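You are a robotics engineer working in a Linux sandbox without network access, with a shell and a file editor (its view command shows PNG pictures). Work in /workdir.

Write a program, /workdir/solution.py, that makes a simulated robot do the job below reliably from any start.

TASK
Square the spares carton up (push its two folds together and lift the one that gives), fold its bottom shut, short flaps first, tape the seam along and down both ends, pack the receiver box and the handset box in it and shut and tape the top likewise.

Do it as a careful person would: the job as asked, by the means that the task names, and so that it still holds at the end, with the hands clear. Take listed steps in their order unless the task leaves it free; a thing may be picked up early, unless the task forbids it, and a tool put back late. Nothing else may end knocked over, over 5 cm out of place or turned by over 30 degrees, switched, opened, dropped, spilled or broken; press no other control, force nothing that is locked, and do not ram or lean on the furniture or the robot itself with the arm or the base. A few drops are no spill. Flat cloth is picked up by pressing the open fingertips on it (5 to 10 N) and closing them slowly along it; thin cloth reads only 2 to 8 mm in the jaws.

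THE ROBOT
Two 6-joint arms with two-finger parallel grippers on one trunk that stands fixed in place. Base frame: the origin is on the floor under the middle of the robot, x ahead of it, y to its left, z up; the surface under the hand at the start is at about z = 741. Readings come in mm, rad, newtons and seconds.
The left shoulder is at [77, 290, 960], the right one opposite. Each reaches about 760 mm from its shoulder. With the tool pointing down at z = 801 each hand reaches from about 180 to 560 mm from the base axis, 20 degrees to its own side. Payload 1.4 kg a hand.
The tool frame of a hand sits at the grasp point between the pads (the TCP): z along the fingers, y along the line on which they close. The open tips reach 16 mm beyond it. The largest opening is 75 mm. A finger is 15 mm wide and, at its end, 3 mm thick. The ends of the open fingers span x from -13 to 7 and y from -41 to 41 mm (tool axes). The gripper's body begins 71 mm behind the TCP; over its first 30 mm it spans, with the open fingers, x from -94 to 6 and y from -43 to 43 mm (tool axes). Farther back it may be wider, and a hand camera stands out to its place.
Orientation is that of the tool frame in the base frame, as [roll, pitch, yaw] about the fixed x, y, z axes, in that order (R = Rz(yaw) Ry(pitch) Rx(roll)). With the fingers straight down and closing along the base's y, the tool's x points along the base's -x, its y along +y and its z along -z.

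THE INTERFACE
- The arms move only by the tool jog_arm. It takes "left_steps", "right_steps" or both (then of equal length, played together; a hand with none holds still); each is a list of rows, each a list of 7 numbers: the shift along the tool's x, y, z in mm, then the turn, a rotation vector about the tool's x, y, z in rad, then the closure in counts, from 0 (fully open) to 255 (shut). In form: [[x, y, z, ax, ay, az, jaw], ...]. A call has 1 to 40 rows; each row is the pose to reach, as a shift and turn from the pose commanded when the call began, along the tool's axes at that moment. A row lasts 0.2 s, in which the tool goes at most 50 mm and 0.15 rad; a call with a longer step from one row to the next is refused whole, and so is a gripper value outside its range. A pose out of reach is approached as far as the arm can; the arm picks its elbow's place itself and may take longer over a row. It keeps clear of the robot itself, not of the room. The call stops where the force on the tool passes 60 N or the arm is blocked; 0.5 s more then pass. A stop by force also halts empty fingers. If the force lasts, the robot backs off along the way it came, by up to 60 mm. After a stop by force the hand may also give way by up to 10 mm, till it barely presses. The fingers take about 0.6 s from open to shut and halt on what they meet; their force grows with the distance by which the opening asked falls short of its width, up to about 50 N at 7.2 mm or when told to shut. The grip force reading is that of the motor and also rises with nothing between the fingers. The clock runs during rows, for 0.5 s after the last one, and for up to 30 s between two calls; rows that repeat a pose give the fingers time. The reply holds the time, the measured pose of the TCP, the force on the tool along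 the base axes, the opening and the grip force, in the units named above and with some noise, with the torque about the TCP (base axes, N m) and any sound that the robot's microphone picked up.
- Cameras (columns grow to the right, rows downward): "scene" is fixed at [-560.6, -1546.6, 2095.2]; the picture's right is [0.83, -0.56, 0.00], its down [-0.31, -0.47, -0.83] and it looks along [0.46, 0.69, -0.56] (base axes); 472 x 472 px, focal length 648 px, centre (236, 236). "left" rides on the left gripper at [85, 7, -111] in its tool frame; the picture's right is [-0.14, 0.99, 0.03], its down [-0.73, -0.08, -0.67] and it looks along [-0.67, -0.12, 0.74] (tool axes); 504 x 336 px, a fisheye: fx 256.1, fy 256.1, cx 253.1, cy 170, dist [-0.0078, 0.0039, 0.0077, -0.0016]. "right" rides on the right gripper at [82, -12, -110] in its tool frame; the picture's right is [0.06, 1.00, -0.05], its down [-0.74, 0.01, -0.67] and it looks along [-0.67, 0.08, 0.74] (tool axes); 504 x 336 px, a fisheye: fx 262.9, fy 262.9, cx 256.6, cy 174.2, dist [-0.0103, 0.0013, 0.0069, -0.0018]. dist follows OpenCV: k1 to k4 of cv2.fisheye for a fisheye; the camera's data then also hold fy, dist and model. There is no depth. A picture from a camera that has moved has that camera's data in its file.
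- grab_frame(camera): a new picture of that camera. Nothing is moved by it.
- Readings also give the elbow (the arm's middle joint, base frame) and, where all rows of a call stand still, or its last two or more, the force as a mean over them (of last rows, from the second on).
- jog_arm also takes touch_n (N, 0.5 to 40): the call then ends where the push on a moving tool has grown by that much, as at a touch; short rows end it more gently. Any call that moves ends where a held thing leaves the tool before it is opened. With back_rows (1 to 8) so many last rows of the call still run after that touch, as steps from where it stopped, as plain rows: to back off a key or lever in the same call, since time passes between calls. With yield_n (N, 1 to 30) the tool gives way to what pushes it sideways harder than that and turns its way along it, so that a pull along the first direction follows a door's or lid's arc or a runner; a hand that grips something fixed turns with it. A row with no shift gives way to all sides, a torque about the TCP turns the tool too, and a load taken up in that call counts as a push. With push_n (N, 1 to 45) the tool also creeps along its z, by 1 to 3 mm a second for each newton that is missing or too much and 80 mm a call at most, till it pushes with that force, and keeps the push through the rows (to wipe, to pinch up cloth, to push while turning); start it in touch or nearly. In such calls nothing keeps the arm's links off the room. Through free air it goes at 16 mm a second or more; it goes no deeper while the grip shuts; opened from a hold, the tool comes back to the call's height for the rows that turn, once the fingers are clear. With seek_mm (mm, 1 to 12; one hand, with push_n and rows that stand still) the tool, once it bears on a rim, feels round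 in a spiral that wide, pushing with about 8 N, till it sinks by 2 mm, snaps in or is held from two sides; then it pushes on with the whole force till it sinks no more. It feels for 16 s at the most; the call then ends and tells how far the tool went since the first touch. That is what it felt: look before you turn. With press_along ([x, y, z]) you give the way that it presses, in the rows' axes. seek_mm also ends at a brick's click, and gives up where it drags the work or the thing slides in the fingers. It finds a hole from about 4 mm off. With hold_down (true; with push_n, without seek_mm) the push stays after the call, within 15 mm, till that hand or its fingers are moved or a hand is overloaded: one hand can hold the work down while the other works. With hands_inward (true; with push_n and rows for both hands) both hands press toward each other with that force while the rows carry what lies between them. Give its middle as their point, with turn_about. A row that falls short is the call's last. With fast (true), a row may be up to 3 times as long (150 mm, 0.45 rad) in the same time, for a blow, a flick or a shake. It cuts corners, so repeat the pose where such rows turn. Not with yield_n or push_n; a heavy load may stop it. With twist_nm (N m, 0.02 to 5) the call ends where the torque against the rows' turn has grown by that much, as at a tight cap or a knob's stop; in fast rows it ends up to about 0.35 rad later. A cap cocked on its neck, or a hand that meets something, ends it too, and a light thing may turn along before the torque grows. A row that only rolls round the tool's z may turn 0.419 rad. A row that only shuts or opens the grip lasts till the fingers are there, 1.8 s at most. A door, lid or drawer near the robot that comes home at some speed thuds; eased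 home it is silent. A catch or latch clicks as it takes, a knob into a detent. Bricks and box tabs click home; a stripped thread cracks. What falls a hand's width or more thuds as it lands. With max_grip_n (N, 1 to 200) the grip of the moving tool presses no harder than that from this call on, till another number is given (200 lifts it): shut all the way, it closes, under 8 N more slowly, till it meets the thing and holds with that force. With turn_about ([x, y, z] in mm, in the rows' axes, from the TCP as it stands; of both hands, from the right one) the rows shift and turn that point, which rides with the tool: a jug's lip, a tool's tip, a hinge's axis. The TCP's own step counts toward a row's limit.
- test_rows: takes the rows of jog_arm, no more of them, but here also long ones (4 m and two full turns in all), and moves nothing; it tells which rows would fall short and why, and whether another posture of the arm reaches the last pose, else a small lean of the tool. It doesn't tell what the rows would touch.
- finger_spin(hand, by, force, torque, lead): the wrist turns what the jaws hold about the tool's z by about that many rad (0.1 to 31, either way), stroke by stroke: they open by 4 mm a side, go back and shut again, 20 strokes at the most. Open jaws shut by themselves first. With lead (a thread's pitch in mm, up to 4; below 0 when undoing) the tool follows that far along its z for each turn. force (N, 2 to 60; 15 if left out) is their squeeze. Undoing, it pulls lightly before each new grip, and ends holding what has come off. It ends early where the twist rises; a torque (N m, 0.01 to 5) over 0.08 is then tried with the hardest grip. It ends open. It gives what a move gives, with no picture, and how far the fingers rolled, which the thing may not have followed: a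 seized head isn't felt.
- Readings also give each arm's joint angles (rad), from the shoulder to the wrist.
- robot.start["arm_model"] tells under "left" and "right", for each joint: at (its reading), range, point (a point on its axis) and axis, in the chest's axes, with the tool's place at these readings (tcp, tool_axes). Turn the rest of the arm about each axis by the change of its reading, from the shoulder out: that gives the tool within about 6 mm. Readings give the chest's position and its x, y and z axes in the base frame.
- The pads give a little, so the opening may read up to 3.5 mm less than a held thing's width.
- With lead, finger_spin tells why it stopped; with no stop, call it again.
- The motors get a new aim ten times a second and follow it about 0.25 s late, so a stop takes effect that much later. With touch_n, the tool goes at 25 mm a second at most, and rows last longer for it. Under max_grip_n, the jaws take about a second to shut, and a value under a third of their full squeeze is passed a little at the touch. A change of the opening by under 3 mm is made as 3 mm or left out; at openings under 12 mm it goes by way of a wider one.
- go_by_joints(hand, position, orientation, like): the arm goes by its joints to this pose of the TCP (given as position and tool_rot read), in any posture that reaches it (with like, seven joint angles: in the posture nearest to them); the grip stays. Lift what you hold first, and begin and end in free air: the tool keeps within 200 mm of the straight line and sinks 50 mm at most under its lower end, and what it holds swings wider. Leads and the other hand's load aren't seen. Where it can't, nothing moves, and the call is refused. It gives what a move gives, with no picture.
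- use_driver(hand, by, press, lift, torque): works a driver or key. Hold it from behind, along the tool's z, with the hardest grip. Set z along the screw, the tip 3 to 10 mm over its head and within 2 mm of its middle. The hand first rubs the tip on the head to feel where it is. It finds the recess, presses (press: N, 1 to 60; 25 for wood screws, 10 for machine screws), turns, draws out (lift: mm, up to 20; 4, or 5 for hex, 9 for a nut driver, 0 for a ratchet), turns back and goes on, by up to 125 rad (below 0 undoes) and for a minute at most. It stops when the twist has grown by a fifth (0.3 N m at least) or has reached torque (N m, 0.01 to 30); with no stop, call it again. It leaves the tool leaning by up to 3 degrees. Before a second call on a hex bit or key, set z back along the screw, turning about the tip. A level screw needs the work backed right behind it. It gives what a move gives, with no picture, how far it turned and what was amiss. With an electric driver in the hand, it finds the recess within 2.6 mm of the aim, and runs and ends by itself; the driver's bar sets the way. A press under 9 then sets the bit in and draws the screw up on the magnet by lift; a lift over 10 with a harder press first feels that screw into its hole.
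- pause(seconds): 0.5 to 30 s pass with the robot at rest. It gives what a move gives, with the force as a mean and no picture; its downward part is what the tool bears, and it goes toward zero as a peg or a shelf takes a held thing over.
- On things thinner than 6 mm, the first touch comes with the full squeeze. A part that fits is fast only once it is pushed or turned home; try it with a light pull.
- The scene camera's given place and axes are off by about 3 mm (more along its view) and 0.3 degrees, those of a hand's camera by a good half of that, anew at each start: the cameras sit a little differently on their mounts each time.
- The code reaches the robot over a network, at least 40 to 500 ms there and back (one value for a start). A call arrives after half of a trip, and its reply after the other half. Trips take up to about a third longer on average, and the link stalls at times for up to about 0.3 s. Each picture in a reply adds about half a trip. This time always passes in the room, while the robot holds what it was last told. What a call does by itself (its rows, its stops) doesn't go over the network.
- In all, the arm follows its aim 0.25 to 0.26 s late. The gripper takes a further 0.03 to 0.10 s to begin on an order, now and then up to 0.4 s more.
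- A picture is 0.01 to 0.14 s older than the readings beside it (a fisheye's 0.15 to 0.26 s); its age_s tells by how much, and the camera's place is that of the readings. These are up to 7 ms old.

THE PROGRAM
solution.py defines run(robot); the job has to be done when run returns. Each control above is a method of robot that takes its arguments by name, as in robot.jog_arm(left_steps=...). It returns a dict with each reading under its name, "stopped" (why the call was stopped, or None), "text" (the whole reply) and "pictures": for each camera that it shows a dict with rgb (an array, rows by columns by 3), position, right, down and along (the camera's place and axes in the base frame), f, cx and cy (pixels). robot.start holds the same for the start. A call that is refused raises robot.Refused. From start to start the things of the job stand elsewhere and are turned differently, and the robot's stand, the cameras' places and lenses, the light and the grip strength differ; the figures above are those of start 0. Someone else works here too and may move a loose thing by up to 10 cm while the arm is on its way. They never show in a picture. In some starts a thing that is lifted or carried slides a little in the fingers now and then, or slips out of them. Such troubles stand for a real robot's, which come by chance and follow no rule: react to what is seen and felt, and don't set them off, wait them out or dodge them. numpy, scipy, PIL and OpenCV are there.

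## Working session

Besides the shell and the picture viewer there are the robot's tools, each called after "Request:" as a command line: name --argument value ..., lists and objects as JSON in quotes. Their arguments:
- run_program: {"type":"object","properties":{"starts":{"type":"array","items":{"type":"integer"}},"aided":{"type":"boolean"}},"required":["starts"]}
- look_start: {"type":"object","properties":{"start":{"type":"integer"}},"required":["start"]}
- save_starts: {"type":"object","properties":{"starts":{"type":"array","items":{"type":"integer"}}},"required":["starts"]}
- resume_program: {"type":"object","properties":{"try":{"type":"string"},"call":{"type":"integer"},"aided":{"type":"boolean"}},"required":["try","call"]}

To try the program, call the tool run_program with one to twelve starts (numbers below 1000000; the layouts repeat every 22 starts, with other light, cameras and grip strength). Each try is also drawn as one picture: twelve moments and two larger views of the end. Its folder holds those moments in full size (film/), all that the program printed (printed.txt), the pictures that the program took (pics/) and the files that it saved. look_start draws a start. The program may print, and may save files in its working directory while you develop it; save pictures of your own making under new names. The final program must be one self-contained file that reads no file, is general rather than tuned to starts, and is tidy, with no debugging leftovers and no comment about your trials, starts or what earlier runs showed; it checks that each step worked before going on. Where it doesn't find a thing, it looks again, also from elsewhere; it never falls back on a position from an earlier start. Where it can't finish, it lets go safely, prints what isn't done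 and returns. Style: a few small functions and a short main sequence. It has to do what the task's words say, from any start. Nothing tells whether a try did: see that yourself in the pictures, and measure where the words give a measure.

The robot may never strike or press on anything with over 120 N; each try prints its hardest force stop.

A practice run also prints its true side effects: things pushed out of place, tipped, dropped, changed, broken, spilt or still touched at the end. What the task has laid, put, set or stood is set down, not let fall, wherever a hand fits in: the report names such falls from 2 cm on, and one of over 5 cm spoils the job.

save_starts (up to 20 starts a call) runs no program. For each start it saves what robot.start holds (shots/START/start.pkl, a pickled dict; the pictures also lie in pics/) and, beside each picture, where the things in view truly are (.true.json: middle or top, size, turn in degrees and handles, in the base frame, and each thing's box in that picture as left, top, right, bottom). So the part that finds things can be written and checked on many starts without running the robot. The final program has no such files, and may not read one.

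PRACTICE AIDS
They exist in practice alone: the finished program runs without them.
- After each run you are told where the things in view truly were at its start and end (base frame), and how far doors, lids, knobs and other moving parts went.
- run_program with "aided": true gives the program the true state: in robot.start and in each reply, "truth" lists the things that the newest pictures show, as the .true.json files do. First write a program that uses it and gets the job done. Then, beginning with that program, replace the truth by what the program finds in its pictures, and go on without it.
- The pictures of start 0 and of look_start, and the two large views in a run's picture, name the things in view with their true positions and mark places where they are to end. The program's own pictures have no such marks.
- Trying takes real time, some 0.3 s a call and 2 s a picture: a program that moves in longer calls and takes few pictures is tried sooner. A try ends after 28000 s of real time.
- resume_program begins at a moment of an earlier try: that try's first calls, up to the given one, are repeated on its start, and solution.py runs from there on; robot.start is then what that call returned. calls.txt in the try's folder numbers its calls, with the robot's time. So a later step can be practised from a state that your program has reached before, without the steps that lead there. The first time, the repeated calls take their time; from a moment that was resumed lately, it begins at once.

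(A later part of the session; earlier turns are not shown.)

```bash
cd /workdir && cat dev/geo.py dev/motion.py dev/see.py
```

```text
import contextlib
import itertools

import cv2
import numpy as np
from scipy.optimize import differential_evolution
from scipy.sparse import coo_matrix
from scipy.sparse.csgraph import connected_components
from scipy.spatial.transform import Rotation

X, Y, Z = np.eye(3)


def unit(v):
    return np.asarray(v, float) / np.linalg.norm(v, axis=-1, keepdims=True)


def heading(deg):
    return np.array([np.cos(np.radians(deg)), np.sin(np.radians(deg)), 0.0])


def bearing(v):
    return np.degrees(np.arctan2(v[1], v[0]))


def wrap(deg, period=360):
    return (deg + period / 2) % period - period / 2


def spin(vector):
    """Rotation matrix of a rotation vector (rad)."""
    angle = np.linalg.norm(vector)
    x, y, z = np.asarray(vector) / max(angle, 1e-12)
    k = np.array([[0, -z, y], [z, 0, -x], [-y, x, 0]])
    return np.eye(3) + np.sin(angle) * k + (1 - np.cos(angle)) * k @ k


def turn(axis, deg):
    return spin(np.radians(deg) * np.asarray(axis))


def rotvec(matrix):
    return Rotation.from_matrix(matrix).as_rotvec()


def tool_axes(fingers, closing):
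    """Tool orientation with z along `fingers` and y as near to `closing` as can be."""
    z = unit(fingers)
    x = unit(np.cross(closing, z))
    return np.c_[x, np.cross(z, x), z]


def pointing(yaw, pitch=0, roll=0):
    """Fingers raised by `pitch` from straight down toward `yaw`, then rolled about themselves."""
    return turn(Z, yaw) @ turn(Y, -pitch) @ np.diag([-1.0, 1, -1]) @ turn(Z, roll)


SHOULDER = {"left": (np.array([60.0, 300, 960]), np.eye(3)), "right": (np.array([60.0, -300, 960]), np.eye(3))}
UPPER_ARM, FOREARM, WRIST_LINK = np.array([0, 0, 264.0]), np.array([245.0, 0, 60]), 74.0
WRIST_IN_TOOL = np.array([-44.0, 0, -166.3])
TOOL_ON_FLANGE = np.array([[0, 0, 1.0], [0, 1, 0], [-1, 0, 0]])
JOINT_LIMITS = np.array([[-140, 140], [-88, 118], [-70, 85], [-88, 88], [-88, 88], [-118, 118]])
JOINT_AXES = (Z, Y, Y, Y, Z, X)
JOINT_STIFFNESS = np.array([80e3, 80e3, 80e3, 10e3, 10e3, 10e3])
JOINT_LAG = np.array([0.22, 0.55, 0.5, 0.45, 0.4, 0.3])
JOINT_PLAY = np.array([0.19, 0.03, 0.01, 0.01, 0.04, 0.02])
JOINT_BENDING = 0.07
ROW_LIMITS = 48, 0.14
JOINT_SAG, HAND_MIDDLE = np.array([0, 1.5, 0.42, 0.45, 1.0, 0.35]), np.array([-30.0, 0, -100])


def links(shoulder, joints):
    """Origins and orientations of the six links at these joint angles (deg)."""
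    offsets = (0 * X, 20 * X, UPPER_ARM, FOREARM, WRIST_LINK * X, 0 * X)
    (p, R), out = shoulder, []
    for offset, axis, angle in zip(offsets, JOINT_AXES, joints):
        p, R = p + R @ offset, R @ turn(axis, angle)
        out.append((p, R))
    return out


def forward(shoulder, joints):
    p, R = links(shoulder, joints)[-1]
    R = R @ TOOL_ON_FLANGE
    return p - R @ WRIST_IN_TOOL, R


def inverse(shoulder, p, R):
    """Joint angles (deg) for a tool pose, and by how much (mm) it is out of reach."""
    wrist = (p + R @ WRIST_IN_TOOL - shoulder[0]) @ shoulder[1]
    swing = bearing(wrist)
    M = turn(Z, -swing) @ shoulder[1].T @ R @ TOOL_ON_FLANGE.T
    pitch = np.arctan2(-M[2, 0], M[0, 0])
    yaw, roll = np.arcsin(np.clip(M[1, 0], -1, 1)), np.arctan2(-M[1, 2], M[1, 1])
    out = np.hypot(*wrist[:2]) - 20 - WRIST_LINK * np.cos(pitch)
    up = wrist[2] + WRIST_LINK * np.sin(pitch)
    a, b, c = UPPER_ARM[2], np.linalg.norm(FOREARM), np.hypot(out, up)
    bend = np.arccos(np.clip((c * c - a * a - b * b) / (2 * a * b), -1, 1))
    lift = np.arctan2(out, up) - np.arctan2(b * np.sin(bend), a + b * np.cos(bend))
    elbow = bend - np.arctan2(FOREARM[0], FOREARM[2])
    return np.r_[swing, np.degrees([lift, elbow, pitch - lift - elbow, yaw, roll])], max(0, c - a - b)


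class Trouble(Exception):
    """A step did not work."""


def check(holds, trouble):
    if not holds:
        raise Trouble(trouble)


class Aim:
    """Where a hand is to be, how wide its jaws are, and with what force it pushes at a point of the tool."""

    def __init__(self, p, R, width, push=(0, 0, 0), at=(0, 0, 16)):
        self.p, self.R, self.width = np.array(p, float), R, width
        self.push, self.at = np.array(push, float), np.array(at, float)

    def but(self, **changes):
        return Aim(**{**vars(self), **changes})

    def shifted(self, by, **changes):
        return self.but(p=self.p + by, **changes)

    def back(self, mm, **changes):
        return self.shifted(-mm * self.R[:, 2], **changes)

    def toward(self, other, share):
        R = self.R @ spin(share * rotvec(self.R.T @ other.R))
        tip = self.p + self.R @ other.at
        return tip_at(tip + share * (other.tip - tip), R, self.width + share * (other.width - self.width),
                      self.push + share * (other.push - self.push), other.at)

    @property
    def tip(self):
        return self.p + self.R @ self.at


def tip_at(point, R, width=0, push=(0, 0, 0), at=(0, 0, 16)):
    return Aim(point - R @ at, R, width, push, at)


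def give(shoulder, joints, point, force):
    """How far (deg) the soft joints must be led ahead for the arm to exert this force at this point."""
    frames = links(shoulder, joints)
    axes = np.array([R @ axis for (_, R), axis in zip(frames, JOINT_AXES)])
    moments = np.cross(point - np.array([p for p, _ in frames]), force)
    return np.degrees((axes * moments).sum(1) / JOINT_STIFFNESS)


class Hand:
    """One arm. Aims are true poses: the errors of the joints' readings are allowed for here."""

    def __init__(self, rig, side):
        self.rig, self.side, self.sign = rig, side, 1 if side == "left" else -1
        self.shoulder = SHOULDER[side]
        self.zero, self.mount, self.trend = np.zeros(6), np.zeros(6), np.zeros(6)
        self.weight, self.weight_at, self.taken_at = 0.0, np.zeros(3), None
        self.commanded = self.reading()
        self.aim = Aim(*self.commanded, self.width())

    def reading(self):
        state = self.rig.state
        R = Rotation.from_euler("xyz", state[self.side + "_tool_rot"]).as_matrix()
        return np.array(state[self.side + "_position"]), R

    def width(self):
        return self.rig.state[self.side + "_grip_width"]

    def joints(self, aim):
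        return inverse(self.shoulder, aim.p, aim.R)[0]

    def room(self, aim):
        """The least room (deg) that the joints have to their limits at this aim."""
        joints, beyond = inverse(self.shoulder, aim.p, aim.R)
        return ((joints - self.zero - JOINT_LIMITS.T) * [[1], [-1]]).min() - beyond

    def load(self, joints, aim):
        return (give(self.shoulder, joints, aim.tip, aim.push)
                + give(self.shoulder, joints, aim.p + aim.R @ self.weight_at, self.weight * Z))

    def slack(self, joints, aim):
        """By how much (deg) bending and play keep the joints behind their motors."""
        sag = JOINT_SAG * give(self.shoulder, joints, aim.p + aim.R @ HAND_MIDDLE, Z)
        return sag + JOINT_BENDING * self.load(joints, aim) + JOINT_PLAY * self.trend

    def true_joints(self, p, R):
        """The joint angles that go with a reading of the tool's pose."""
        joints = inverse(SHOULDER[self.side], p, R)[0] + self.zero
        return joints - self.slack(joints, self.aim.but(p=p, R=R))

    def joints_now(self):
        return self.true_joints(*self.reading())

    def now(self):
        p, R = forward(self.shoulder, self.joints_now())
        return self.aim.but(p=p, R=R)

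    def off(self):
        return np.linalg.norm(self.now().tip - self.aim.tip)

    def eased(self, aim, room=4):
        """The aim, leant about its tip by as little as gives the joints this much room."""
        for _ in range(30):
            if self.room(aim) >= room:
                break
            leans = [turn(unit(np.subtract(axis, 1)), 2) @ aim.R for axis in np.ndindex(3, 3, 3) if axis != (1, 1, 1)]
            aim = max((aim.but(p=aim.tip - R @ aim.at, R=R) for R in leans), key=self.room)
        return aim

    def command(self, aim):
        if self.room(aim) < 0:
            raise Trouble(f"the {self.side} hand cannot reach {aim.tip.round()} {self.joints(aim).round()}")
        joints = self.joints(aim)
        load = self.load(joints, aim)
        joints = joints - self.zero + self.slack(joints, aim) + load + self.trend * (JOINT_LAG + 0.05 * abs(load))
        return forward(SHOULDER[self.side], np.clip(joints, JOINT_LIMITS[:, 0] + 1, JOINT_LIMITS[:, 1] - 1))

    def rows(self, aims):
        """The rows of one call that lead the hand through these aims."""
        (p0, R0), rows = self.commanded, []
        for aim in aims:
            self.trend = (self.trend + (5 * (self.joints(aim) - self.joints(self.aim))).clip(-1, 1)).clip(-1, 1)
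            (p, R), (to_p, to_R), self.aim = self.commanded, self.command(aim), aim
            step = np.array([to_p - p, rotvec(R.T @ to_R)])
            step /= max(1, *np.linalg.norm(step, axis=1) / ROW_LIMITS)
            p, R = self.commanded = p + step[0], R @ spin(step[1])
            jaw = int(np.clip(round(255 * (1 - aim.width / 75)), 0, 255))
            rows.append([*(R0.T @ (p - p0)).tolist(), *rotvec(R0.T @ R).tolist(), jaw])
        return rows

    def anchor(self):
        """Command the pose that the hand has, so that the rows have a known origin."""
        self.aim = self.now().but(push=0 * Z)
        p, R = self.commanded = self.reading()
        self.rig.state = self.rig.robot.go_by_joints(
            hand=self.side, position=p.tolist(), orientation=Rotation.from_matrix(R).as_euler("xyz").tolist())


class Rig:
    """Both arms, and what is known of the bench."""

    def __init__(self, robot):
        self.robot, self.state, self.heard, self.things = robot, robot.start, "", []
        self.hands = self.left, self.right = Hand(self, "left"), Hand(self, "right")

    def play(self, tracks, **options):
        """Send one row for each aim of the tracks, which are of equal length."""
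        for first in range(0, len(next(iter(tracks.values()))), 40):
            rows = {hand.side + "_steps": hand.rows(aims[first:first + 40]) for hand, aims in tracks.items()}
            self.state = self.robot.jog_arm(**rows, **options)
            self.heard += self.state["text"].partition("heard:")[2].partition("\n")[0]
            if self.state["stopped"] or "short" in self.state["text"]:
                for hand in tracks:
                    hand.anchor()
                raise Trouble("a move was stopped")

    def move(self, paths, speed=100, rest=0):
        """Lead each hand through its aims (lists of equal length) in straight lines, at `speed` mm/s."""
        paths = {hand: [hand.aim, *map(hand.eased, np.ravel(way))] for hand, way in paths.items()}
        tracks = {hand: [] for hand in paths}
        for leg in range(1, len(next(iter(paths.values())))):
            count = 1
            for hand, way in paths.items():
                (p0, R0), (p1, R1) = hand.command(way[leg - 1]), hand.command(way[leg])
                length = max(np.linalg.norm(p1 - p0), 280 * np.linalg.norm(rotvec(R0.T @ R1)))
                count = max(count, int(np.ceil(length / min(0.2 * speed, 32))))
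            for hand, way in paths.items():
                tracks[hand] += [hand.eased(way[leg - 1].toward(way[leg], (i + 1) / count), 0) for i in range(count)]
        self.play({hand: track + track[-1:] * rest for hand, track in tracks.items()})

    def swing(self, aims, speed=160, rest=0):
        """Go to these aims through free air by turning each joint evenly."""
        paths = {hand: [] for hand in aims}
        for hand, aim in aims.items():
            start, end = hand.joints(hand.aim), hand.joints(hand.eased(aim))
            for share in (0.25, 0.5, 0.75):
                p, R = forward(hand.shoulder, start + share * (end - start))
                paths[hand].append(hand.aim.toward(aim, share).but(p=p, R=R))
            paths[hand].append(aim)
        self.move(paths, speed, rest)


class View:
    """A picture of a hand's camera, and where it was taken from."""

    def __init__(self, hand):
        picture = hand.rig.robot.grab_frame(camera=hand.side)["pictures"][hand.side]
        p, R = hand.reading()
        self.side, self.joints, self.rgb = hand.side, hand.joints_now() - hand.zero, picture["rgb"]
        self.place = R.T @ (picture["position"] - p)
        self.axes = R.T @ np.c_[picture["right"], picture["down"], picture["along"]]
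        self.focal, self.centre = np.array([picture["f"], picture["fy"]]), np.array([picture["cx"], picture["cy"]]) - 0.5
        self.lens = np.r_[picture["dist"][::-1], 1]
        self.correct(hand)

    def correct(self, hand):
        p, R = forward(hand.shoulder, self.joints + hand.zero)
        self.p, self.R = p + R @ (self.place + hand.mount[:3]), R @ spin(np.radians(hand.mount[3:])) @ self.axes

    def pixels(self, points):
        d = (points - self.p) @ self.R
        across = np.linalg.norm(d[..., :2], axis=-1, keepdims=True) + 1e-9
        angle = np.arctan2(across, d[..., 2:])
        return self.centre + self.focal * d[..., :2] / across * angle * np.polyval(self.lens, np.minimum(angle, 1.4) ** 2)

    def rays(self, pixels):
        """Directions of these pixels in the camera's axes."""
        d = (pixels - self.centre) / self.focal
        angle = radius = np.linalg.norm(d, axis=-1, keepdims=True) + 1e-9
        for _ in range(4):
            angle = radius / np.polyval(self.lens, angle ** 2)
        return np.concatenate([d / radius * np.sin(angle), np.cos(angle)], -1)

    def sample(self, image, points):
        """The values of an image of this view at a grid of points; 0 outside of it."""
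        return cv2.remap(image.astype(np.float32), self.pixels(points).astype(np.float32), None, cv2.INTER_LINEAR)

    def on_fingers(self, pixels):
        """Which of these pixels show the camera's own shut hand."""
        rays = self.rays(pixels) @ self.axes.T
        _, y, z = np.moveaxis(self.place + rays * (15 - self.place[0]) / np.minimum(rays[..., :1], -1e-3), -1, 0)
        return (z < 10) & (abs(y) < np.where(z < -58, 54, 10 - 0.35 * z))


def refine(misfit, start, spread, scales):
    """Robust least squares: small values, of about `spread`, that make the misfits small on ever finer scales."""
    x, firmness = np.array(start, float), np.asarray(spread, float) ** -2
    for scale in scales:
        r = misfit(x)
        J = np.transpose([(misfit(x + 1e-3 * e) - r) / 1e-3 for e in np.eye(len(x))])
        w = (scale + r * r / scale) ** -2
        x = x - np.linalg.solve(J.T * w @ J + np.diag(firmness), J.T @ (w * r) + firmness * x)
    return x


def features(view):
    grey = cv2.createCLAHE(2, (4, 4)).apply(cv2.cvtColor(view.rgb, cv2.COLOR_RGB2GRAY))
    points, looks = cv2.SIFT_create(1500, contrastThreshold=0.02).detectAndCompute(grey, None)
    if not points:
        return np.zeros((0, 3)), np.zeros((0, 128))
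    pixels = np.array([point.pt for point in points]) - 0.25
    free = ~view.on_fingers(pixels)
    return view.rays(pixels)[free], np.sqrt(looks / looks.sum(1, keepdims=True))[free]


def shared_features(views):
    """All features (view number and ray), and the pairs of them that look alike."""
    rays, looks = zip(*map(features, views))
    first, pairs = np.cumsum([0, *map(len, rays)]), []
    for i, j in itertools.combinations(range(len(views)), 2):
        if min(len(rays[i]), len(rays[j])) > 2:
            unlike = 1 - looks[i] @ looks[j].T
            best, two = unlike.argmin(1), np.partition(unlike, 1, axis=1)
            clear = (two[:, 0] < 0.64 * two[:, 1]) & (unlike.argmin(0)[best] == np.arange(len(best)))
            pairs.append([first[i] + np.flatnonzero(clear), first[j] + best[clear]])
    return np.repeat(np.arange(len(views)), np.diff(first)), np.vstack(rays), np.hstack(pairs)


def crossings(starts, rays, spot):
    """For each ray, the point where all rays to its spot meet best."""
    across = np.eye(3) - rays[:, :, None] * rays[:, None]
    A, b = np.zeros((spot.max() + 1, 3, 3)) + 1e-9 * np.eye(3), np.zeros((spot.max() + 1, 3, 1))
    np.add.at(A, spot, across)
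    np.add.at(b, spot, across @ starts[..., None])
    return np.linalg.solve(A, b)[spot, :, 0]


def calibrate(rig, views):
    """Find the joints' zeros and the seats of shoulders and cameras with which the rays to shared spots meet."""
    seen_in, rays, pairs = shared_features(views)
    focal, spread = views[0].focal[0], np.repeat([3, 3, 2, 0.2, 3, 3, 2, 0.2, 3, 0.3], 3)[:-1]

    def cameras(x, which, shift=0):
        for hand, (zero, mount) in zip(rig.hands, x[:24].reshape(2, 2, 6)):
            hand.zero, hand.mount = zero, mount
            hand.shoulder = SHOULDER[hand.side][0] + hand.sign * x[24:27] + shift, turn([*x[27:], 0], hand.sign)
        for view in views:
            view.correct(getattr(rig, view.side))
        return np.array([view.p for view in views])[seen_in[which]], np.array([view.R for view in views])[seen_in[which]]

    def pair_misfit(x):
        (p, q), R = cameras(x, pairs)
        a, b = np.einsum("knab,knb->kna", R, rays[pairs])
        a_side, b_side = np.cross(q - p, a), np.cross(q - p, b)
        return focal * (a_side * b).sum(1) / np.sqrt((a_side ** 2 + b_side ** 2).sum(1))

    def spot_misfit(x):
        p, R = cameras(x, used)
        to_spot = unit(crossings(p, np.einsum("nab,nb->na", R, rays[used]), spot[used]) - p)
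        return focal * (np.einsum("nab,na->nb", R, to_spot) - rays[used]).ravel()

    x = refine(pair_misfit, 0 * spread, np.r_[spread[:24], spread[24:] / 100], np.repeat([20, 8, 3, 1.5], 3))
    pairs = pairs[:, abs(pair_misfit(x)) < 1.5]
    spot = connected_components(coo_matrix((pairs[0] >= 0, tuple(pairs)), (len(rays),) * 2), directed=False)[1]
    used = np.bincount(spot)[spot] > 2
    check(used.sum() > 200, "the hands' pictures do not agree")
    x = refine(spot_misfit, x, spread / 3, [3, 2, 1, 1, 0.5, 0.5, 0.5])
    cameras(x, used)
    # A shift of both arms alike does not show in the pictures: choose it so that readings hold near the work.
    work = [(hand, np.array([430, 100 * hand.sign, 780])) for hand in rig.hands]
    cameras(x, used, np.mean([p - forward(hand.shoulder, hand.true_joints(p, pointing(0)))[0] for hand, p in work], 0))


SURVEY = [(15, 0, 10, 75, 0, 0), (-15, 30, -50, 75, -35, 10), (-5, 30, -30, 75, -60, -75), (-40, -35, 25, 45, 10, -50),
          (-50, -15, 25, 75, 50, 35), (-50, -30, 15, 75, 30, 100), (-25, 15, -40, 75, -10, 100),
          (-20, 40, -50, 75, 15, 60), (40, -35, 15, 45, -40, 100), (35, -30, 60, 0, -70, 75), (35, 15, 55, -60, -45, 80),
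          (-5, 22, 45, -57, -70, -90), (35, -15, 40, 65, -65, 5), (50, 0, 10, 75, 0, 0), (20, 15, -10, 75, 0, 0),
          (-25, 15, -10, 75, 0, 0)]


def posture(hand, joints):
    """The aim that these joint angles give the left hand, or its mirror image for the right."""
    return Aim(*forward(hand.shoulder, np.multiply(joints, [hand.sign, 1, 1, 1, hand.sign, hand.sign])), 0)


def look(rig, postures):
    """The pictures that the empty hands take in these postures."""
    hands, views = [hand for hand in rig.hands if not hand.weight], []
    for joints in postures:
        rig.swing({hand: posture(hand, joints) for hand in hands}, rest=2)
        views += [View(hand) for hand in hands]
    return views


def survey(rig):
    """Look at the bench from many sides with both hands, and calibrate the arms by these pictures."""
    for hand in rig.hands:
        hand.anchor()
    views = look(rig, SURVEY)
    calibrate(rig, views)
    for hand in rig.hands:
        hand.aim = hand.now()
    return views
```

```bash
cd /workdir && cat dev/find.py dev/handle.py dev/dev.py
```

```text
CELL = 5
BENCH = np.dstack(np.meshgrid(np.arange(150.0, 900, CELL), np.arange(-950.0, 700, CELL), [0.0], indexing="ij"))


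def tints(view):
    """How red, how blue and how bright each pixel is, on a log scale."""
    red, green, blue = np.log(cv2.GaussianBlur(view.rgb.astype(np.float32), (0, 0), 0.7) + 4).transpose(2, 0, 1)
    return np.dstack([red - green, blue - green, np.maximum(green, np.maximum(red, blue))])


def mosaic(views, image, points):
    """For each of a grid of points, the median of what the views' images show there."""
    shown = []
    for view in views:
        free = ~view.on_fingers(np.dstack(np.indices(view.rgb.shape[:2])[::-1]))
        hidden = (view.sample(free, points) < 0.99) | (unit(points - view.p)[..., 2] > -0.4)
        values = np.atleast_3d(view.sample(image(view), points))
        shown.append(np.ma.array(values, mask=np.broadcast_to(hidden[..., None], values.shape)))
    return np.ma.median(np.ma.stack(shown), axis=0).filled(np.nan).squeeze()


class Colours:
    """Tells things by their tint against the table's. Each test gives an image from -1 (no) to 1 (yes)."""

    def __init__(self, views, height):
        self.table, self.warmth = {}, {}
        for side in ("left", "right"):
            cells = mosaic([view for view in views if view.side == side], tints, BENCH + height * Z)
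            cells = cells[(abs(BENCH[..., 0] - 500) < 140) & (abs(BENCH[..., 1] + 150) < 480) & np.isfinite(cells[..., 0])]
            warmth = cells[:, 0] - cells[:, 1]
            low = np.percentile(warmth, 30)
            self.table[side] = np.median(cells[warmth < low + 0.15], 0)
            self.warmth[side] = np.median(warmth[warmth > low + 0.3]) - self.table[side] @ [1, -1, 0]

    def of(self, view):
        """Red and blue against the table's, warmth against the card's, and whether it is not the dark robot."""
        red, blue, bright = (tints(view) - self.table[view.side]).transpose(2, 0, 1)
        warm = (red - blue) / self.warmth[view.side]
        return red, blue, warm, (bright > -0.6) | (red < 0.05) | (warm > 0.7) | (warm < -0.4)

    def card(self, view):
        _, _, warm, lit = self.of(view)
        return lit * np.clip(4 * (warm - 0.5), -1, 1)

    def blue(self, view):
        red, blue, _, lit = self.of(view)
        return lit * np.clip(8 * np.minimum(blue - 0.2, blue - red - 0.08), -1, 1)

    def box(self, view):
        red, blue, warm, lit = self.of(view)
        return lit * np.clip(np.minimum(20 * (np.maximum(red, blue) - 0.1), 4 * (0.6 - warm)), -1, 1)

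    def bare(self, view):
        red, blue, _, lit = self.of(view)
        return lit * np.clip(20 * (0.12 - np.maximum(abs(red), abs(blue))), -1, 1)


def block(xs, ys, zs):
    return np.array(list(itertools.product(xs, ys, zs)), float)


def disc(x, y, radius, zs):
    return np.array([[x, y, z] + radius * heading(a) for a in range(0, 360, 20) for z in zs])


def placed(solids, x, y, z, yaw):
    return [solid @ turn(Z, -yaw) + [x, y, z] for solid in solids]


def fit(views, colour, shape, guess, spread):
    """The values, within `spread` of `guess`, for which the convex solids of `shape` best cover this colour.

    Also gives how clearly (up to 1) the colour ends at their outline.
    """
    middle, half = np.vstack(shape(*guess)).mean(0), 320
    views = [view for view in views if (abs(view.pixels(middle) - view.centre) < 1.2 * view.centre).all()]
    views = sorted(views, key=lambda view: np.linalg.norm(middle - view.p))[:10]
    grid = np.dstack([*np.indices((2 * half, 2 * half))[::-1] - half, np.full((2 * half, 2 * half), half)])
    axes = [tool_axes(middle - view.p, view.R[:, 1]) for view in views]
    images = [view.sample(colour(view), view.p + grid @ R.T) for view, R in zip(views, axes)]

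    def covers(x):
        solids = shape(*x)
        for view, R, image in zip(views, axes, images):
            ahead = [(solid - view.p) @ R for solid in solids]
            corners = [np.int32(16 * half * (1 + d[:, :2] / np.maximum(d[:, 2:], 20))) for d in ahead]
            left, top, wide, high = np.array(cv2.boundingRect(np.vstack(corners))) // 16
            left, top = np.clip([left - 5, top - 5], 0, 2 * half - 1)
            part = image[top:top + high + 12, left:left + wide + 12]
            mask = np.zeros(part.shape, np.uint8)
            for points in corners:
                cv2.fillConvexPoly(mask, cv2.convexHull(points - np.int32([16 * left, 16 * top])), 1, shift=4)
            yield part, mask

    best = differential_evolution(lambda x: -sum((part * mask).sum() for part, mask in covers(x)),
                                  np.c_[np.subtract(guess, spread), np.add(guess, spread)], x0=guess,
                                  popsize=10, maxiter=80, tol=0, atol=2, polish=False, seed=0).x
    inside, outside = [], []
    for part, mask in covers(best):
        inside += list(part[mask > cv2.erode(mask, np.ones((9, 9)))])
        outside += list(part[mask < cv2.dilate(mask, np.ones((9, 9)))])
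    return best, (np.sum(inside) - np.sum(outside)) / (np.abs(inside + outside).sum() + 200)


def footprint(solids, yaw, margin=0):
    """The cells round their origin that lie within this margin of the solids."""
    beside = np.ones((121, 121), np.uint8)
    for solid in placed(solids, 0, 0, 0, yaw):
        cv2.fillConvexPoly(beside, cv2.convexHull(np.int32(solid[:, 1::-1] / CELL + 60.5)), 0)
    return np.float32(cv2.distanceTransform(beside, cv2.DIST_L2, 3) * CELL <= margin)


def cuboid(length, width, height):
    return [block((-length / 2, length / 2), (-width / 2, width / 2), (0, height))]


class Thing:
    """Something on the table: convex solids of a named colour, the rest of it, and their origin and heading.

    What can be carried has a point to grip it by, the force (N) for that grip and a weight (N).
    """

    def __init__(self, rig, name, colour, solids, rest=(), grip=(0, 0, 30), force=12, weight=2.5):
        self.rig, self.name, self.colour, self.solids, self.rest = rig, name, colour, solids, list(rest)
        self.p, self.yaw, self.grip, self.force, self.weight = 0 * Z, 0, grip, force, weight

    def is_at(self, spot, mm=30, deg=10):
        return np.linalg.norm(self.p[:2] - spot[:2]) < mm and abs(wrap(self.yaw - spot[2])) < deg

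    def at(self, x=0, y=0, z=0):
        return self.p + turn(Z, self.yaw) @ [x, y, z]

    def put_at(self, spot):
        self.p, self.yaw = np.array([*spot[:2], self.rig.table]), spot[2]

    def covers(self, margin):
        """The cells of the bench within this margin of the thing."""
        origin = np.float32(abs(BENCH - self.p + 1e-6)[..., :2].max(-1) < CELL / 2)
        return cv2.filter2D(origin, -1, footprint(self.solids + self.rest, self.yaw + 180, margin), borderType=0) > 0.5

    def shows(self, view):
        """The test of its colour, undecided where the other things are."""
        image = np.float32(getattr(self.rig.colours, self.colour)(view))
        for other in set(self.rig.things) - {self}:
            for solid in placed(other.solids + other.rest, *other.p, other.yaw) * (other is not self.rig.carton):
                if (unit(solid - view.p) @ view.R[:, 2] > 0.2).all():
                    cv2.fillConvexPoly(image, cv2.convexHull(np.int32(view.pixels(solid))), 0)
        return image

    def search(self, views):
        """Put it roughly where its colour has its outline, away from the other things."""
        points = BENCH + (self.rig.table + 0.7 * np.vstack(self.solids)[:, 2].max()) * Z
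        cells = np.nan_to_num(mosaic(views, getattr(self.rig.colours, self.colour), points)).clip(0)
        for other in set(self.rig.things) - {self}:
            cells[other.covers(15)] = 0
        rings = [[footprint(self.solids, yaw, margin) for margin in (0, 25, 45)] for yaw in range(0, 360, 5)]
        scores = [cv2.filter2D(cells, -1, inner + near - far) for inner, near, far in rings]
        step, row, column = np.unravel_index(np.argmax(scores), np.shape(scores))
        self.p, self.yaw = BENCH[row, column] + self.rig.table * Z, wrap(5 * step)

    def locate(self, views, within=(30, 30, 15), shape=None, sizes=(), spread=()):
        """Fit its place and heading, and the sizes of `shape`, to the views. Gives the sizes, or None if unclear."""
        shape = shape or (lambda: self.solids)
        (x, y, yaw, *sizes), self.clarity = fit(
            views, self.shows, lambda x, y, yaw, *sizes: placed(shape(*sizes), x, y, self.rig.table, yaw),
            [*self.p[:2], self.yaw, *sizes], [*within, *spread])
        if self.clarity < 0.5 or (abs(self.p[:2] - [x, y]) > 0.93 * within[0]).any():
            return None
        self.p, self.yaw, self.solids = np.array([x, y, self.rig.table]), yaw, shape(*sizes)
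        return sizes


BOX = 126, 52, 34
HANDLE_AND_HUB = [block((-154, -26), (-28, -6), (12, 46)), disc(36, 8.5, 35.5, (52, 55))]
ROLL_AND_NOSE = [disc(36, 8.5, 54, (0, 58)), block((20, 153), (-62, -20), (0, 58))]
ROLLER, GUN_GRIP = np.array([142, -51, 29]), (-50, -17, 26)


def find_things(rig):
    """Find the table, the carton, the tape gun and the boxes."""
    views, rig.table = survey(rig), 741
    rig.colours = Colours(views, rig.table)
    rig.things = carton, rig.gun, *rig.boxes = [
        Thing(rig, "carton", "card", cuboid(340, 241, 9)),
        Thing(rig, "tape gun", "blue", HANDLE_AND_HUB, ROLL_AND_NOSE, GUN_GRIP, 200, 4),
        Thing(rig, "box", "box", cuboid(*BOX)), Thing(rig, "box", "box", cuboid(*BOX))]
    rig.carton = carton
    carton.search(views)
    rig.table = fit(views, rig.colours.card, lambda *x: placed(carton.solids, *x), [*carton.p, carton.yaw], [20, 20, 20, 8])[0][2]
    rig.top = mosaic(views, rig.colours.bare, BENCH + rig.table * Z) > 0
    for thing in rig.things:
        thing.search(views)
    for thing in rig.things + rig.boxes:
        size = (cuboid, BOX, (28, 12, 9)) if thing in rig.boxes else ()
        check(thing.locate(views, (30, 30, 15), *size) is not None, f"the {thing.name} is not to be seen")
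        thing.home = (*thing.p[:2], thing.yaw)
        rig.top |= thing.covers(30)
    # The slits between the upper flaps lie nearer to the fold that stays down.
    across = np.r_[-115:-55:3, 55:115:3]
    points = np.array([[carton.at(along, y, 9) for y in across] for along in np.r_[-40:-20, 20:40]])
    near, far = np.nanmean(mosaic(views, tints, points)[..., 2], axis=1).reshape(2, -1).min(1)
    carton.yaw = wrap(carton.yaw + 180 * (far < near))
    rig.boxes.sort(key=lambda box: np.nanmean(mosaic(views, tints, BENCH[box.covers(0)][None] + box.at(z=30) * Z) @ [0, -2, 1]))
    rig.boxes[0].name, rig.boxes[1].name = "receiver box", "handset box"


ASIDE = 15, -10, 5, 75, 0, 0
PARKING, BETWEEN_HANDS = (420, 350), (420, -20)


def grips(hand, thing, spot, most_tilt=20):
    """Aims for one and the same grip on the thing where it is and at this spot, with the hand as upright as can be."""
    def at(x, y, yaw, half, lean):
        p = [x, y, hand.rig.table] + turn(Z, yaw) @ thing.grip
        for tilt in sorted(range(-most_tilt, most_tilt + 1, 4), key=abs):
            aim = Aim(p, turn(heading(yaw), tilt) @ pointing(yaw, lean, half), 75, at=0 * Z)
            if hand.room(aim.shifted(15 * Z)) > 5:
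                return abs(tilt) + abs(lean) / 4, aim
        return np.inf, None

    ends, leans = ([0], (10, 20, 30, 40)) if thing is hand.rig.gun else ([0, 180], range(-40, 51, 10))
    options = [(*at(*thing.p[:2], thing.yaw, half, lean), *at(*spot[:2], spot[2] + end, half, lean))
               for half in (0, 180) for end in ends for lean in leans]
    return min(options, key=lambda option: sum(option[::2]))[1::2]


def looking_at(grip):
    return grip.shifted(grip.R @ [40, 0, -120] + 25 * Z)


def grasp(rig, hand, force):
    rig.play({hand: [hand.aim.but(width=0)] * 6}, max_grip_n=force)


def take(rig, hand, thing, grip):
    """Look at the thing from close by, and grasp it by the aim that `grip` then gives."""
    rig.swing({hand: looking_at(grip())}, rest=2)
    check(thing.locate([View(hand)]) is not None and grip(), f"the {thing.name} is not where it was")
    aim = grip()
    rig.swing({hand: aim.back(90).shifted(25 * Z)})
    rig.move({hand: [aim.back(45), aim]})
    check(hand.off() < 12, f"the fingers do not get round the {thing.name}")
    grasp(rig, hand, thing.force)
    check(abs(hand.width() - np.ptp(thing.solids[0][:, 1])) < 12, f"the {thing.name} is not in the fingers")
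    hand.weight, hand.weight_at, hand.taken_at = thing.weight, (thing.at(z=25) - aim.p) @ aim.R, aim


def put(rig, hand, aim):
    """Set what the hand holds down by this aim."""
    rig.swing({hand: aim.shifted(max(70, hand.aim.p[2] - aim.p[2] - 100) * Z, width=0)})
    rig.move({hand: [aim.shifted(30 * Z, width=0), aim.shifted(-2 * Z, width=0)]})
    hand.weight = 0
    rig.move({hand: aim}, rest=3)
    rig.move({hand: [aim.back(45), looking_at(aim)]}, rest=2)


def carry(rig, hand, thing, spot):
    if not thing.is_at(spot, 20):
        check(all(grips(hand, thing, spot)), f"the {thing.name} is out of reach")
        rig.swing({other: posture(other, ASIDE) for other in rig.hands if other is not hand})
        take(rig, hand, thing, lambda: grips(hand, thing, spot)[0])
        rig.move({hand: hand.aim.shifted(70 * Z)})
        put(rig, hand, grips(hand, thing, spot)[1] or hand.taken_at)
        thing.put_at(spot)
        check(thing.locate([View(hand)]) is not None, f"the {thing.name} is not where it was put")


def free_spot(rig, box, near):
    """The spot nearest to this point where the box lies on the table, clear of the other things."""
    free = cv2.morphologyEx(np.uint8(rig.top), cv2.MORPH_CLOSE, np.ones((5, 5)))
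    for other in set(rig.things) - {box}:
        free[other.covers(25)] = 0
    fits = cv2.filter2D(1 - np.float32(free), -1, footprint(box.solids, 0)) < 0.5
    check(fits.any(), "there is no room on the table")
    return min(BENCH[fits], key=lambda p: np.linalg.norm(p[:2] - near) + 10 * max(0, near[1] - 30 - p[1]))


def park(rig, box):
    """Put the box to the left of the work. The right hand passes it on if the left cannot grip it well."""
    between = free_spot(rig, box, BETWEEN_HANDS)
    if not all(grips(rig.left, box, between, 8)) and all(grips(rig.right, box, between, 8)):
        carry(rig, rig.right, box, between)
    carry(rig, rig.left, box, free_spot(rig, box, PARKING))


def let_go(rig):
    """Take the hands off the work, and put back what they carry."""
    for hand in rig.hands:
        hand.weight *= hand.width() > 8
        aim = hand.now().but(push=0 * Z, width=0 if hand.weight else max(hand.width(), 20))
        rig.move({hand: aim}, rest=2)
        aim = aim.back(0 if hand.weight else 30)
        rig.move({hand: [aim, aim.shifted(max(0, rig.table + 270 - aim.tip[2]) * Z)]})
    for hand in rig.hands:
        if hand.weight:
            put(rig, hand, hand.taken_at)


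def look_round(rig):
    """Find the tape gun and the boxes anew, wherever they have got to."""
    views = look(rig, SURVEY[::-1])
    for thing in rig.things[1:]:
        if thing.locate(views) is None:
            thing.search(views)
            thing.locate(views)


# ---------------- dev only ----------------
import pickle, base64, builtins, traceback
np.set_printoptions(precision=1, suppress=True, linewidth=250)
_f = open('log.txt', 'w')
def log(*a): _f.write(' '.join(map(str, a)) + '\n'); _f.flush()
def _short(n): return n.replace('spares carton', 'c').replace(' flap', '').replace(' bottom', 'B').replace(' top', 'T').replace(' wall','W').replace('c ','').replace('front','f').replace('back','b').replace('left','l').replace('right','r')
def felt(self):
    joints = self.joints(self.aim)
    per_newton = np.transpose([give(self.shoulder, joints, self.aim.tip, axis) for axis in (X, Y, Z)])
    return self.aim.push + np.linalg.lstsq(per_newton, joints - self.joints_now(), rcond=None)[0]
Hand.felt = felt
def print(*a): log("PRINT", *a)
class Spy:
    def __init__(s, robot, n=0):
        s.r, s.n, s.start, s.Refused, s.rig = robot, n, robot.start, robot.Refused, None
        s.T = {t['name']: t for t in robot.start.get('truth', [])}; s.states = {}; s.rec = []
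    def __getattr__(s, name):
        def call(**kw):
            r = getattr(s.r, name)(**kw); s.n += 1
            s.T.update({t['name']: t for t in r.get('truth', [])})
            s.rec.append((s.n, name, {k: v for k, v in r.items() if k != 'pictures'}, {c: {k: v for k, v in p.items() if k != 'rgb'} for c, p in r.get('pictures', {}).items()}))
            who = [f.name for f in traceback.extract_stack()[:-1] if f.name not in ('play', 'move', 'swing', '__init__', '<listcomp>', 'look', 'grasp', 'stroke')][-1]
            o = [f'#{s.n} {who[:12]}', kw.get('camera', '%.0f' % r.get('time', 0))]
            if s.rig is not None:
                if 'left_position' in r:
                    s.rig.state = r
                    for h in (s.rig.left, s.rig.right):
                        if h.side + '_steps' in kw:
                            a = h.now(); o += [h.side[0].upper(), h.aim.tip.round(), 'e', (a.tip - h.aim.tip).round().astype(int), 'w%.0f' % h.width()] + (['f', h.felt().round().astype(int)] if abs(h.felt()).max() > 2 else [])
                s.snap()
            ex = ' | '.join(l for l in r['text'].split('\n') if not l.startswith(('time:', 'left_', 'right_', 'chest ', 'right joints allow', 'left joints allow', 'taken')))
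            if ex: o += ['TEXT', ex]
            if name != 'grab_frame': log(*o)
            t = sorted(f"{_short(t['name'])}={t['now']:.0f}" for t in r.get('truth', []) if 'now' in t and abs(t['now']) > 2 and not (abs(t['now'] - 90) < 1 and 'top' not in t['name']) and 'back wall' not in t['name'])
            t += [f"{t['name'][:3]}{[int(x) for x in t['centre']]}y{t.get('yaw',0):.0f}t{t.get('tilt','')}" for t in r.get('truth', []) if t['name'] in SHOW]
            if t and t != s.__dict__.get('_t'): log('        ', *t); s._t = t
            return r
        return call
    def snap(s):
        rig = s.rig; robot, state = rig.robot, rig.state
        rig.robot, rig.state = None, {k: v for k, v in state.items() if k not in ('pictures', 'truth', 'text')}
        s.states[s.n] = _dumps(rig); rig.robot, rig.state = robot, state
SHOW = ['spares carton']
import io
class _P(pickle.Pickler):
    def persistent_id(s, o):
        return o.__name__ if isinstance(o, type) and globals().get(o.__name__) is o and o.__module__ == __name__ else None
class _U(pickle.Unpickler):
    def persistent_load(s, n): return globals()[n]
def _dumps(o):
    b = io.BytesIO(); _P(b).dump(o); return b.getvalue()
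def keep(name, o): open(name + '.pk', 'wb').write(_dumps(o))
def run(robot):
    spy = Spy(robot, RESUME_N)
    try:
        if RESUME:
            rig = _U(io.BytesIO(base64.b64decode(RESUME))).load(); rig.robot = spy
        else:
            rig = Rig(spy)
        spy.rig = rig
        main(rig)
    except Exception:
        log(traceback.format_exc())
    if spy.rig is not None: spy.snap()
    pickle.dump(spy.states, open('states.pkl', 'wb')); pickle.dump(spy.rec, open('rec.pkl', 'wb'))
def true_carton(T):
    """centre of the walls' box and yaw from the truth"""
    W = [T.get('spares carton' + n) for n in (' left wall', ' right wall')]
    a, b = (np.array(w['centre']) for w in W); return (a + b) / 2, bearing(b - a)
def report(rig, thing):
    T = rig.robot.T
    try:
        if thing.name == 'carton': c, yaw = true_carton(T)
        else: t = T[thing.name.replace('tape', 'blue tape')]; c, yaw = t['centre'], t['yaw']
        log('   SEEN', thing.name, thing.p[:2], '%.1f' % thing.yaw, 'err', (thing.p - c)[:2], '%.1f' % wrap(thing.yaw - yaw, 180), 'clarity %.2f' % thing.clarity)
    except (KeyError, TypeError): log('   SEEN', thing.name, thing.p[:2], '%.1f' % thing.yaw, 'clarity %.2f' % thing.clarity)
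_locate = Thing.locate
def _loc(self, views, within=(30, 30, 15), shape=None, sizes=(), spread=()):
    if DRY:
        if shape: self.solids = shape(*sizes)
        return list(sizes)
    r = _locate(self, views, within, shape, sizes, spread); report(self.rig, self)
    if r: log('   SIZES', np.array(r))
    if len(views) < 5:
        I = []
        for v in views:
            im = v.rgb.copy()
            for s in placed(self.solids, *self.p, self.yaw):
                P = np.vstack([np.linspace(a, b, 12) for a in s for b in s])
                cv2.polylines(im, [cv2.convexHull(np.int32(v.pixels(P) * 16))], True, (255, 0, 0), 1, cv2.LINE_AA, 4)
            I.append(im)
        cv2.imwrite('fit_%03d.png' % self.rig.robot.n, np.hstack(I)[..., ::-1])
    return r
Thing.locate = _loc
DRY = False
_check = check
def check(holds, trouble):
    if not DRY: _check(holds, trouble)
def peek(rig, c='scene'): rig.robot.grab_frame(camera=c)
def tr(rig):
    if DRY or not rig.robot.T: return
    t = rig.robot.T['blue tape gun']; c = np.array(t['centre']); h = np.array(t['handles'][0]) - c; a = rig.right.now()
    G = a.R @ HAND_ON_GUN.T; e = np.cross(unit(G @ [-94, -17, 0]), unit(h)); p = c + spin(e) @ G @ [142, -51, 0]
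    t = rig.robot.T['spares carton']; C = turn(Z, t['yaw'])
    log('   ROLLER in carton', ((p - t['centre']) @ C - 70 * Y * (1 if t['centre'][2] > 825 else -1))[:2].round(), 'z %.0f' % (p[2] - t['centre'][2] - 53), 'in gun', ((p - a.p) @ G - ROLLER + GUN_GRIP).round())
TROUBLES = [3]
_let_go = let_go
def let_go(rig):
    log('WHERE', *[f'{f.name}:{f.line[:60]}' for f in traceback.extract_tb(__import__('sys').exc_info()[2]) if f.name not in ("check", "move", "play")][1:]); peek(rig)
    TROUBLES[0] -= 1
    if TROUBLES[0] < 0: raise RuntimeError('enough')
    _let_go(rig)
def job(rig, first=0):
    for name in list(JOB)[first:]:
        log('==', name); JOB[name](rig)
    peek(rig); log('DONE')
```

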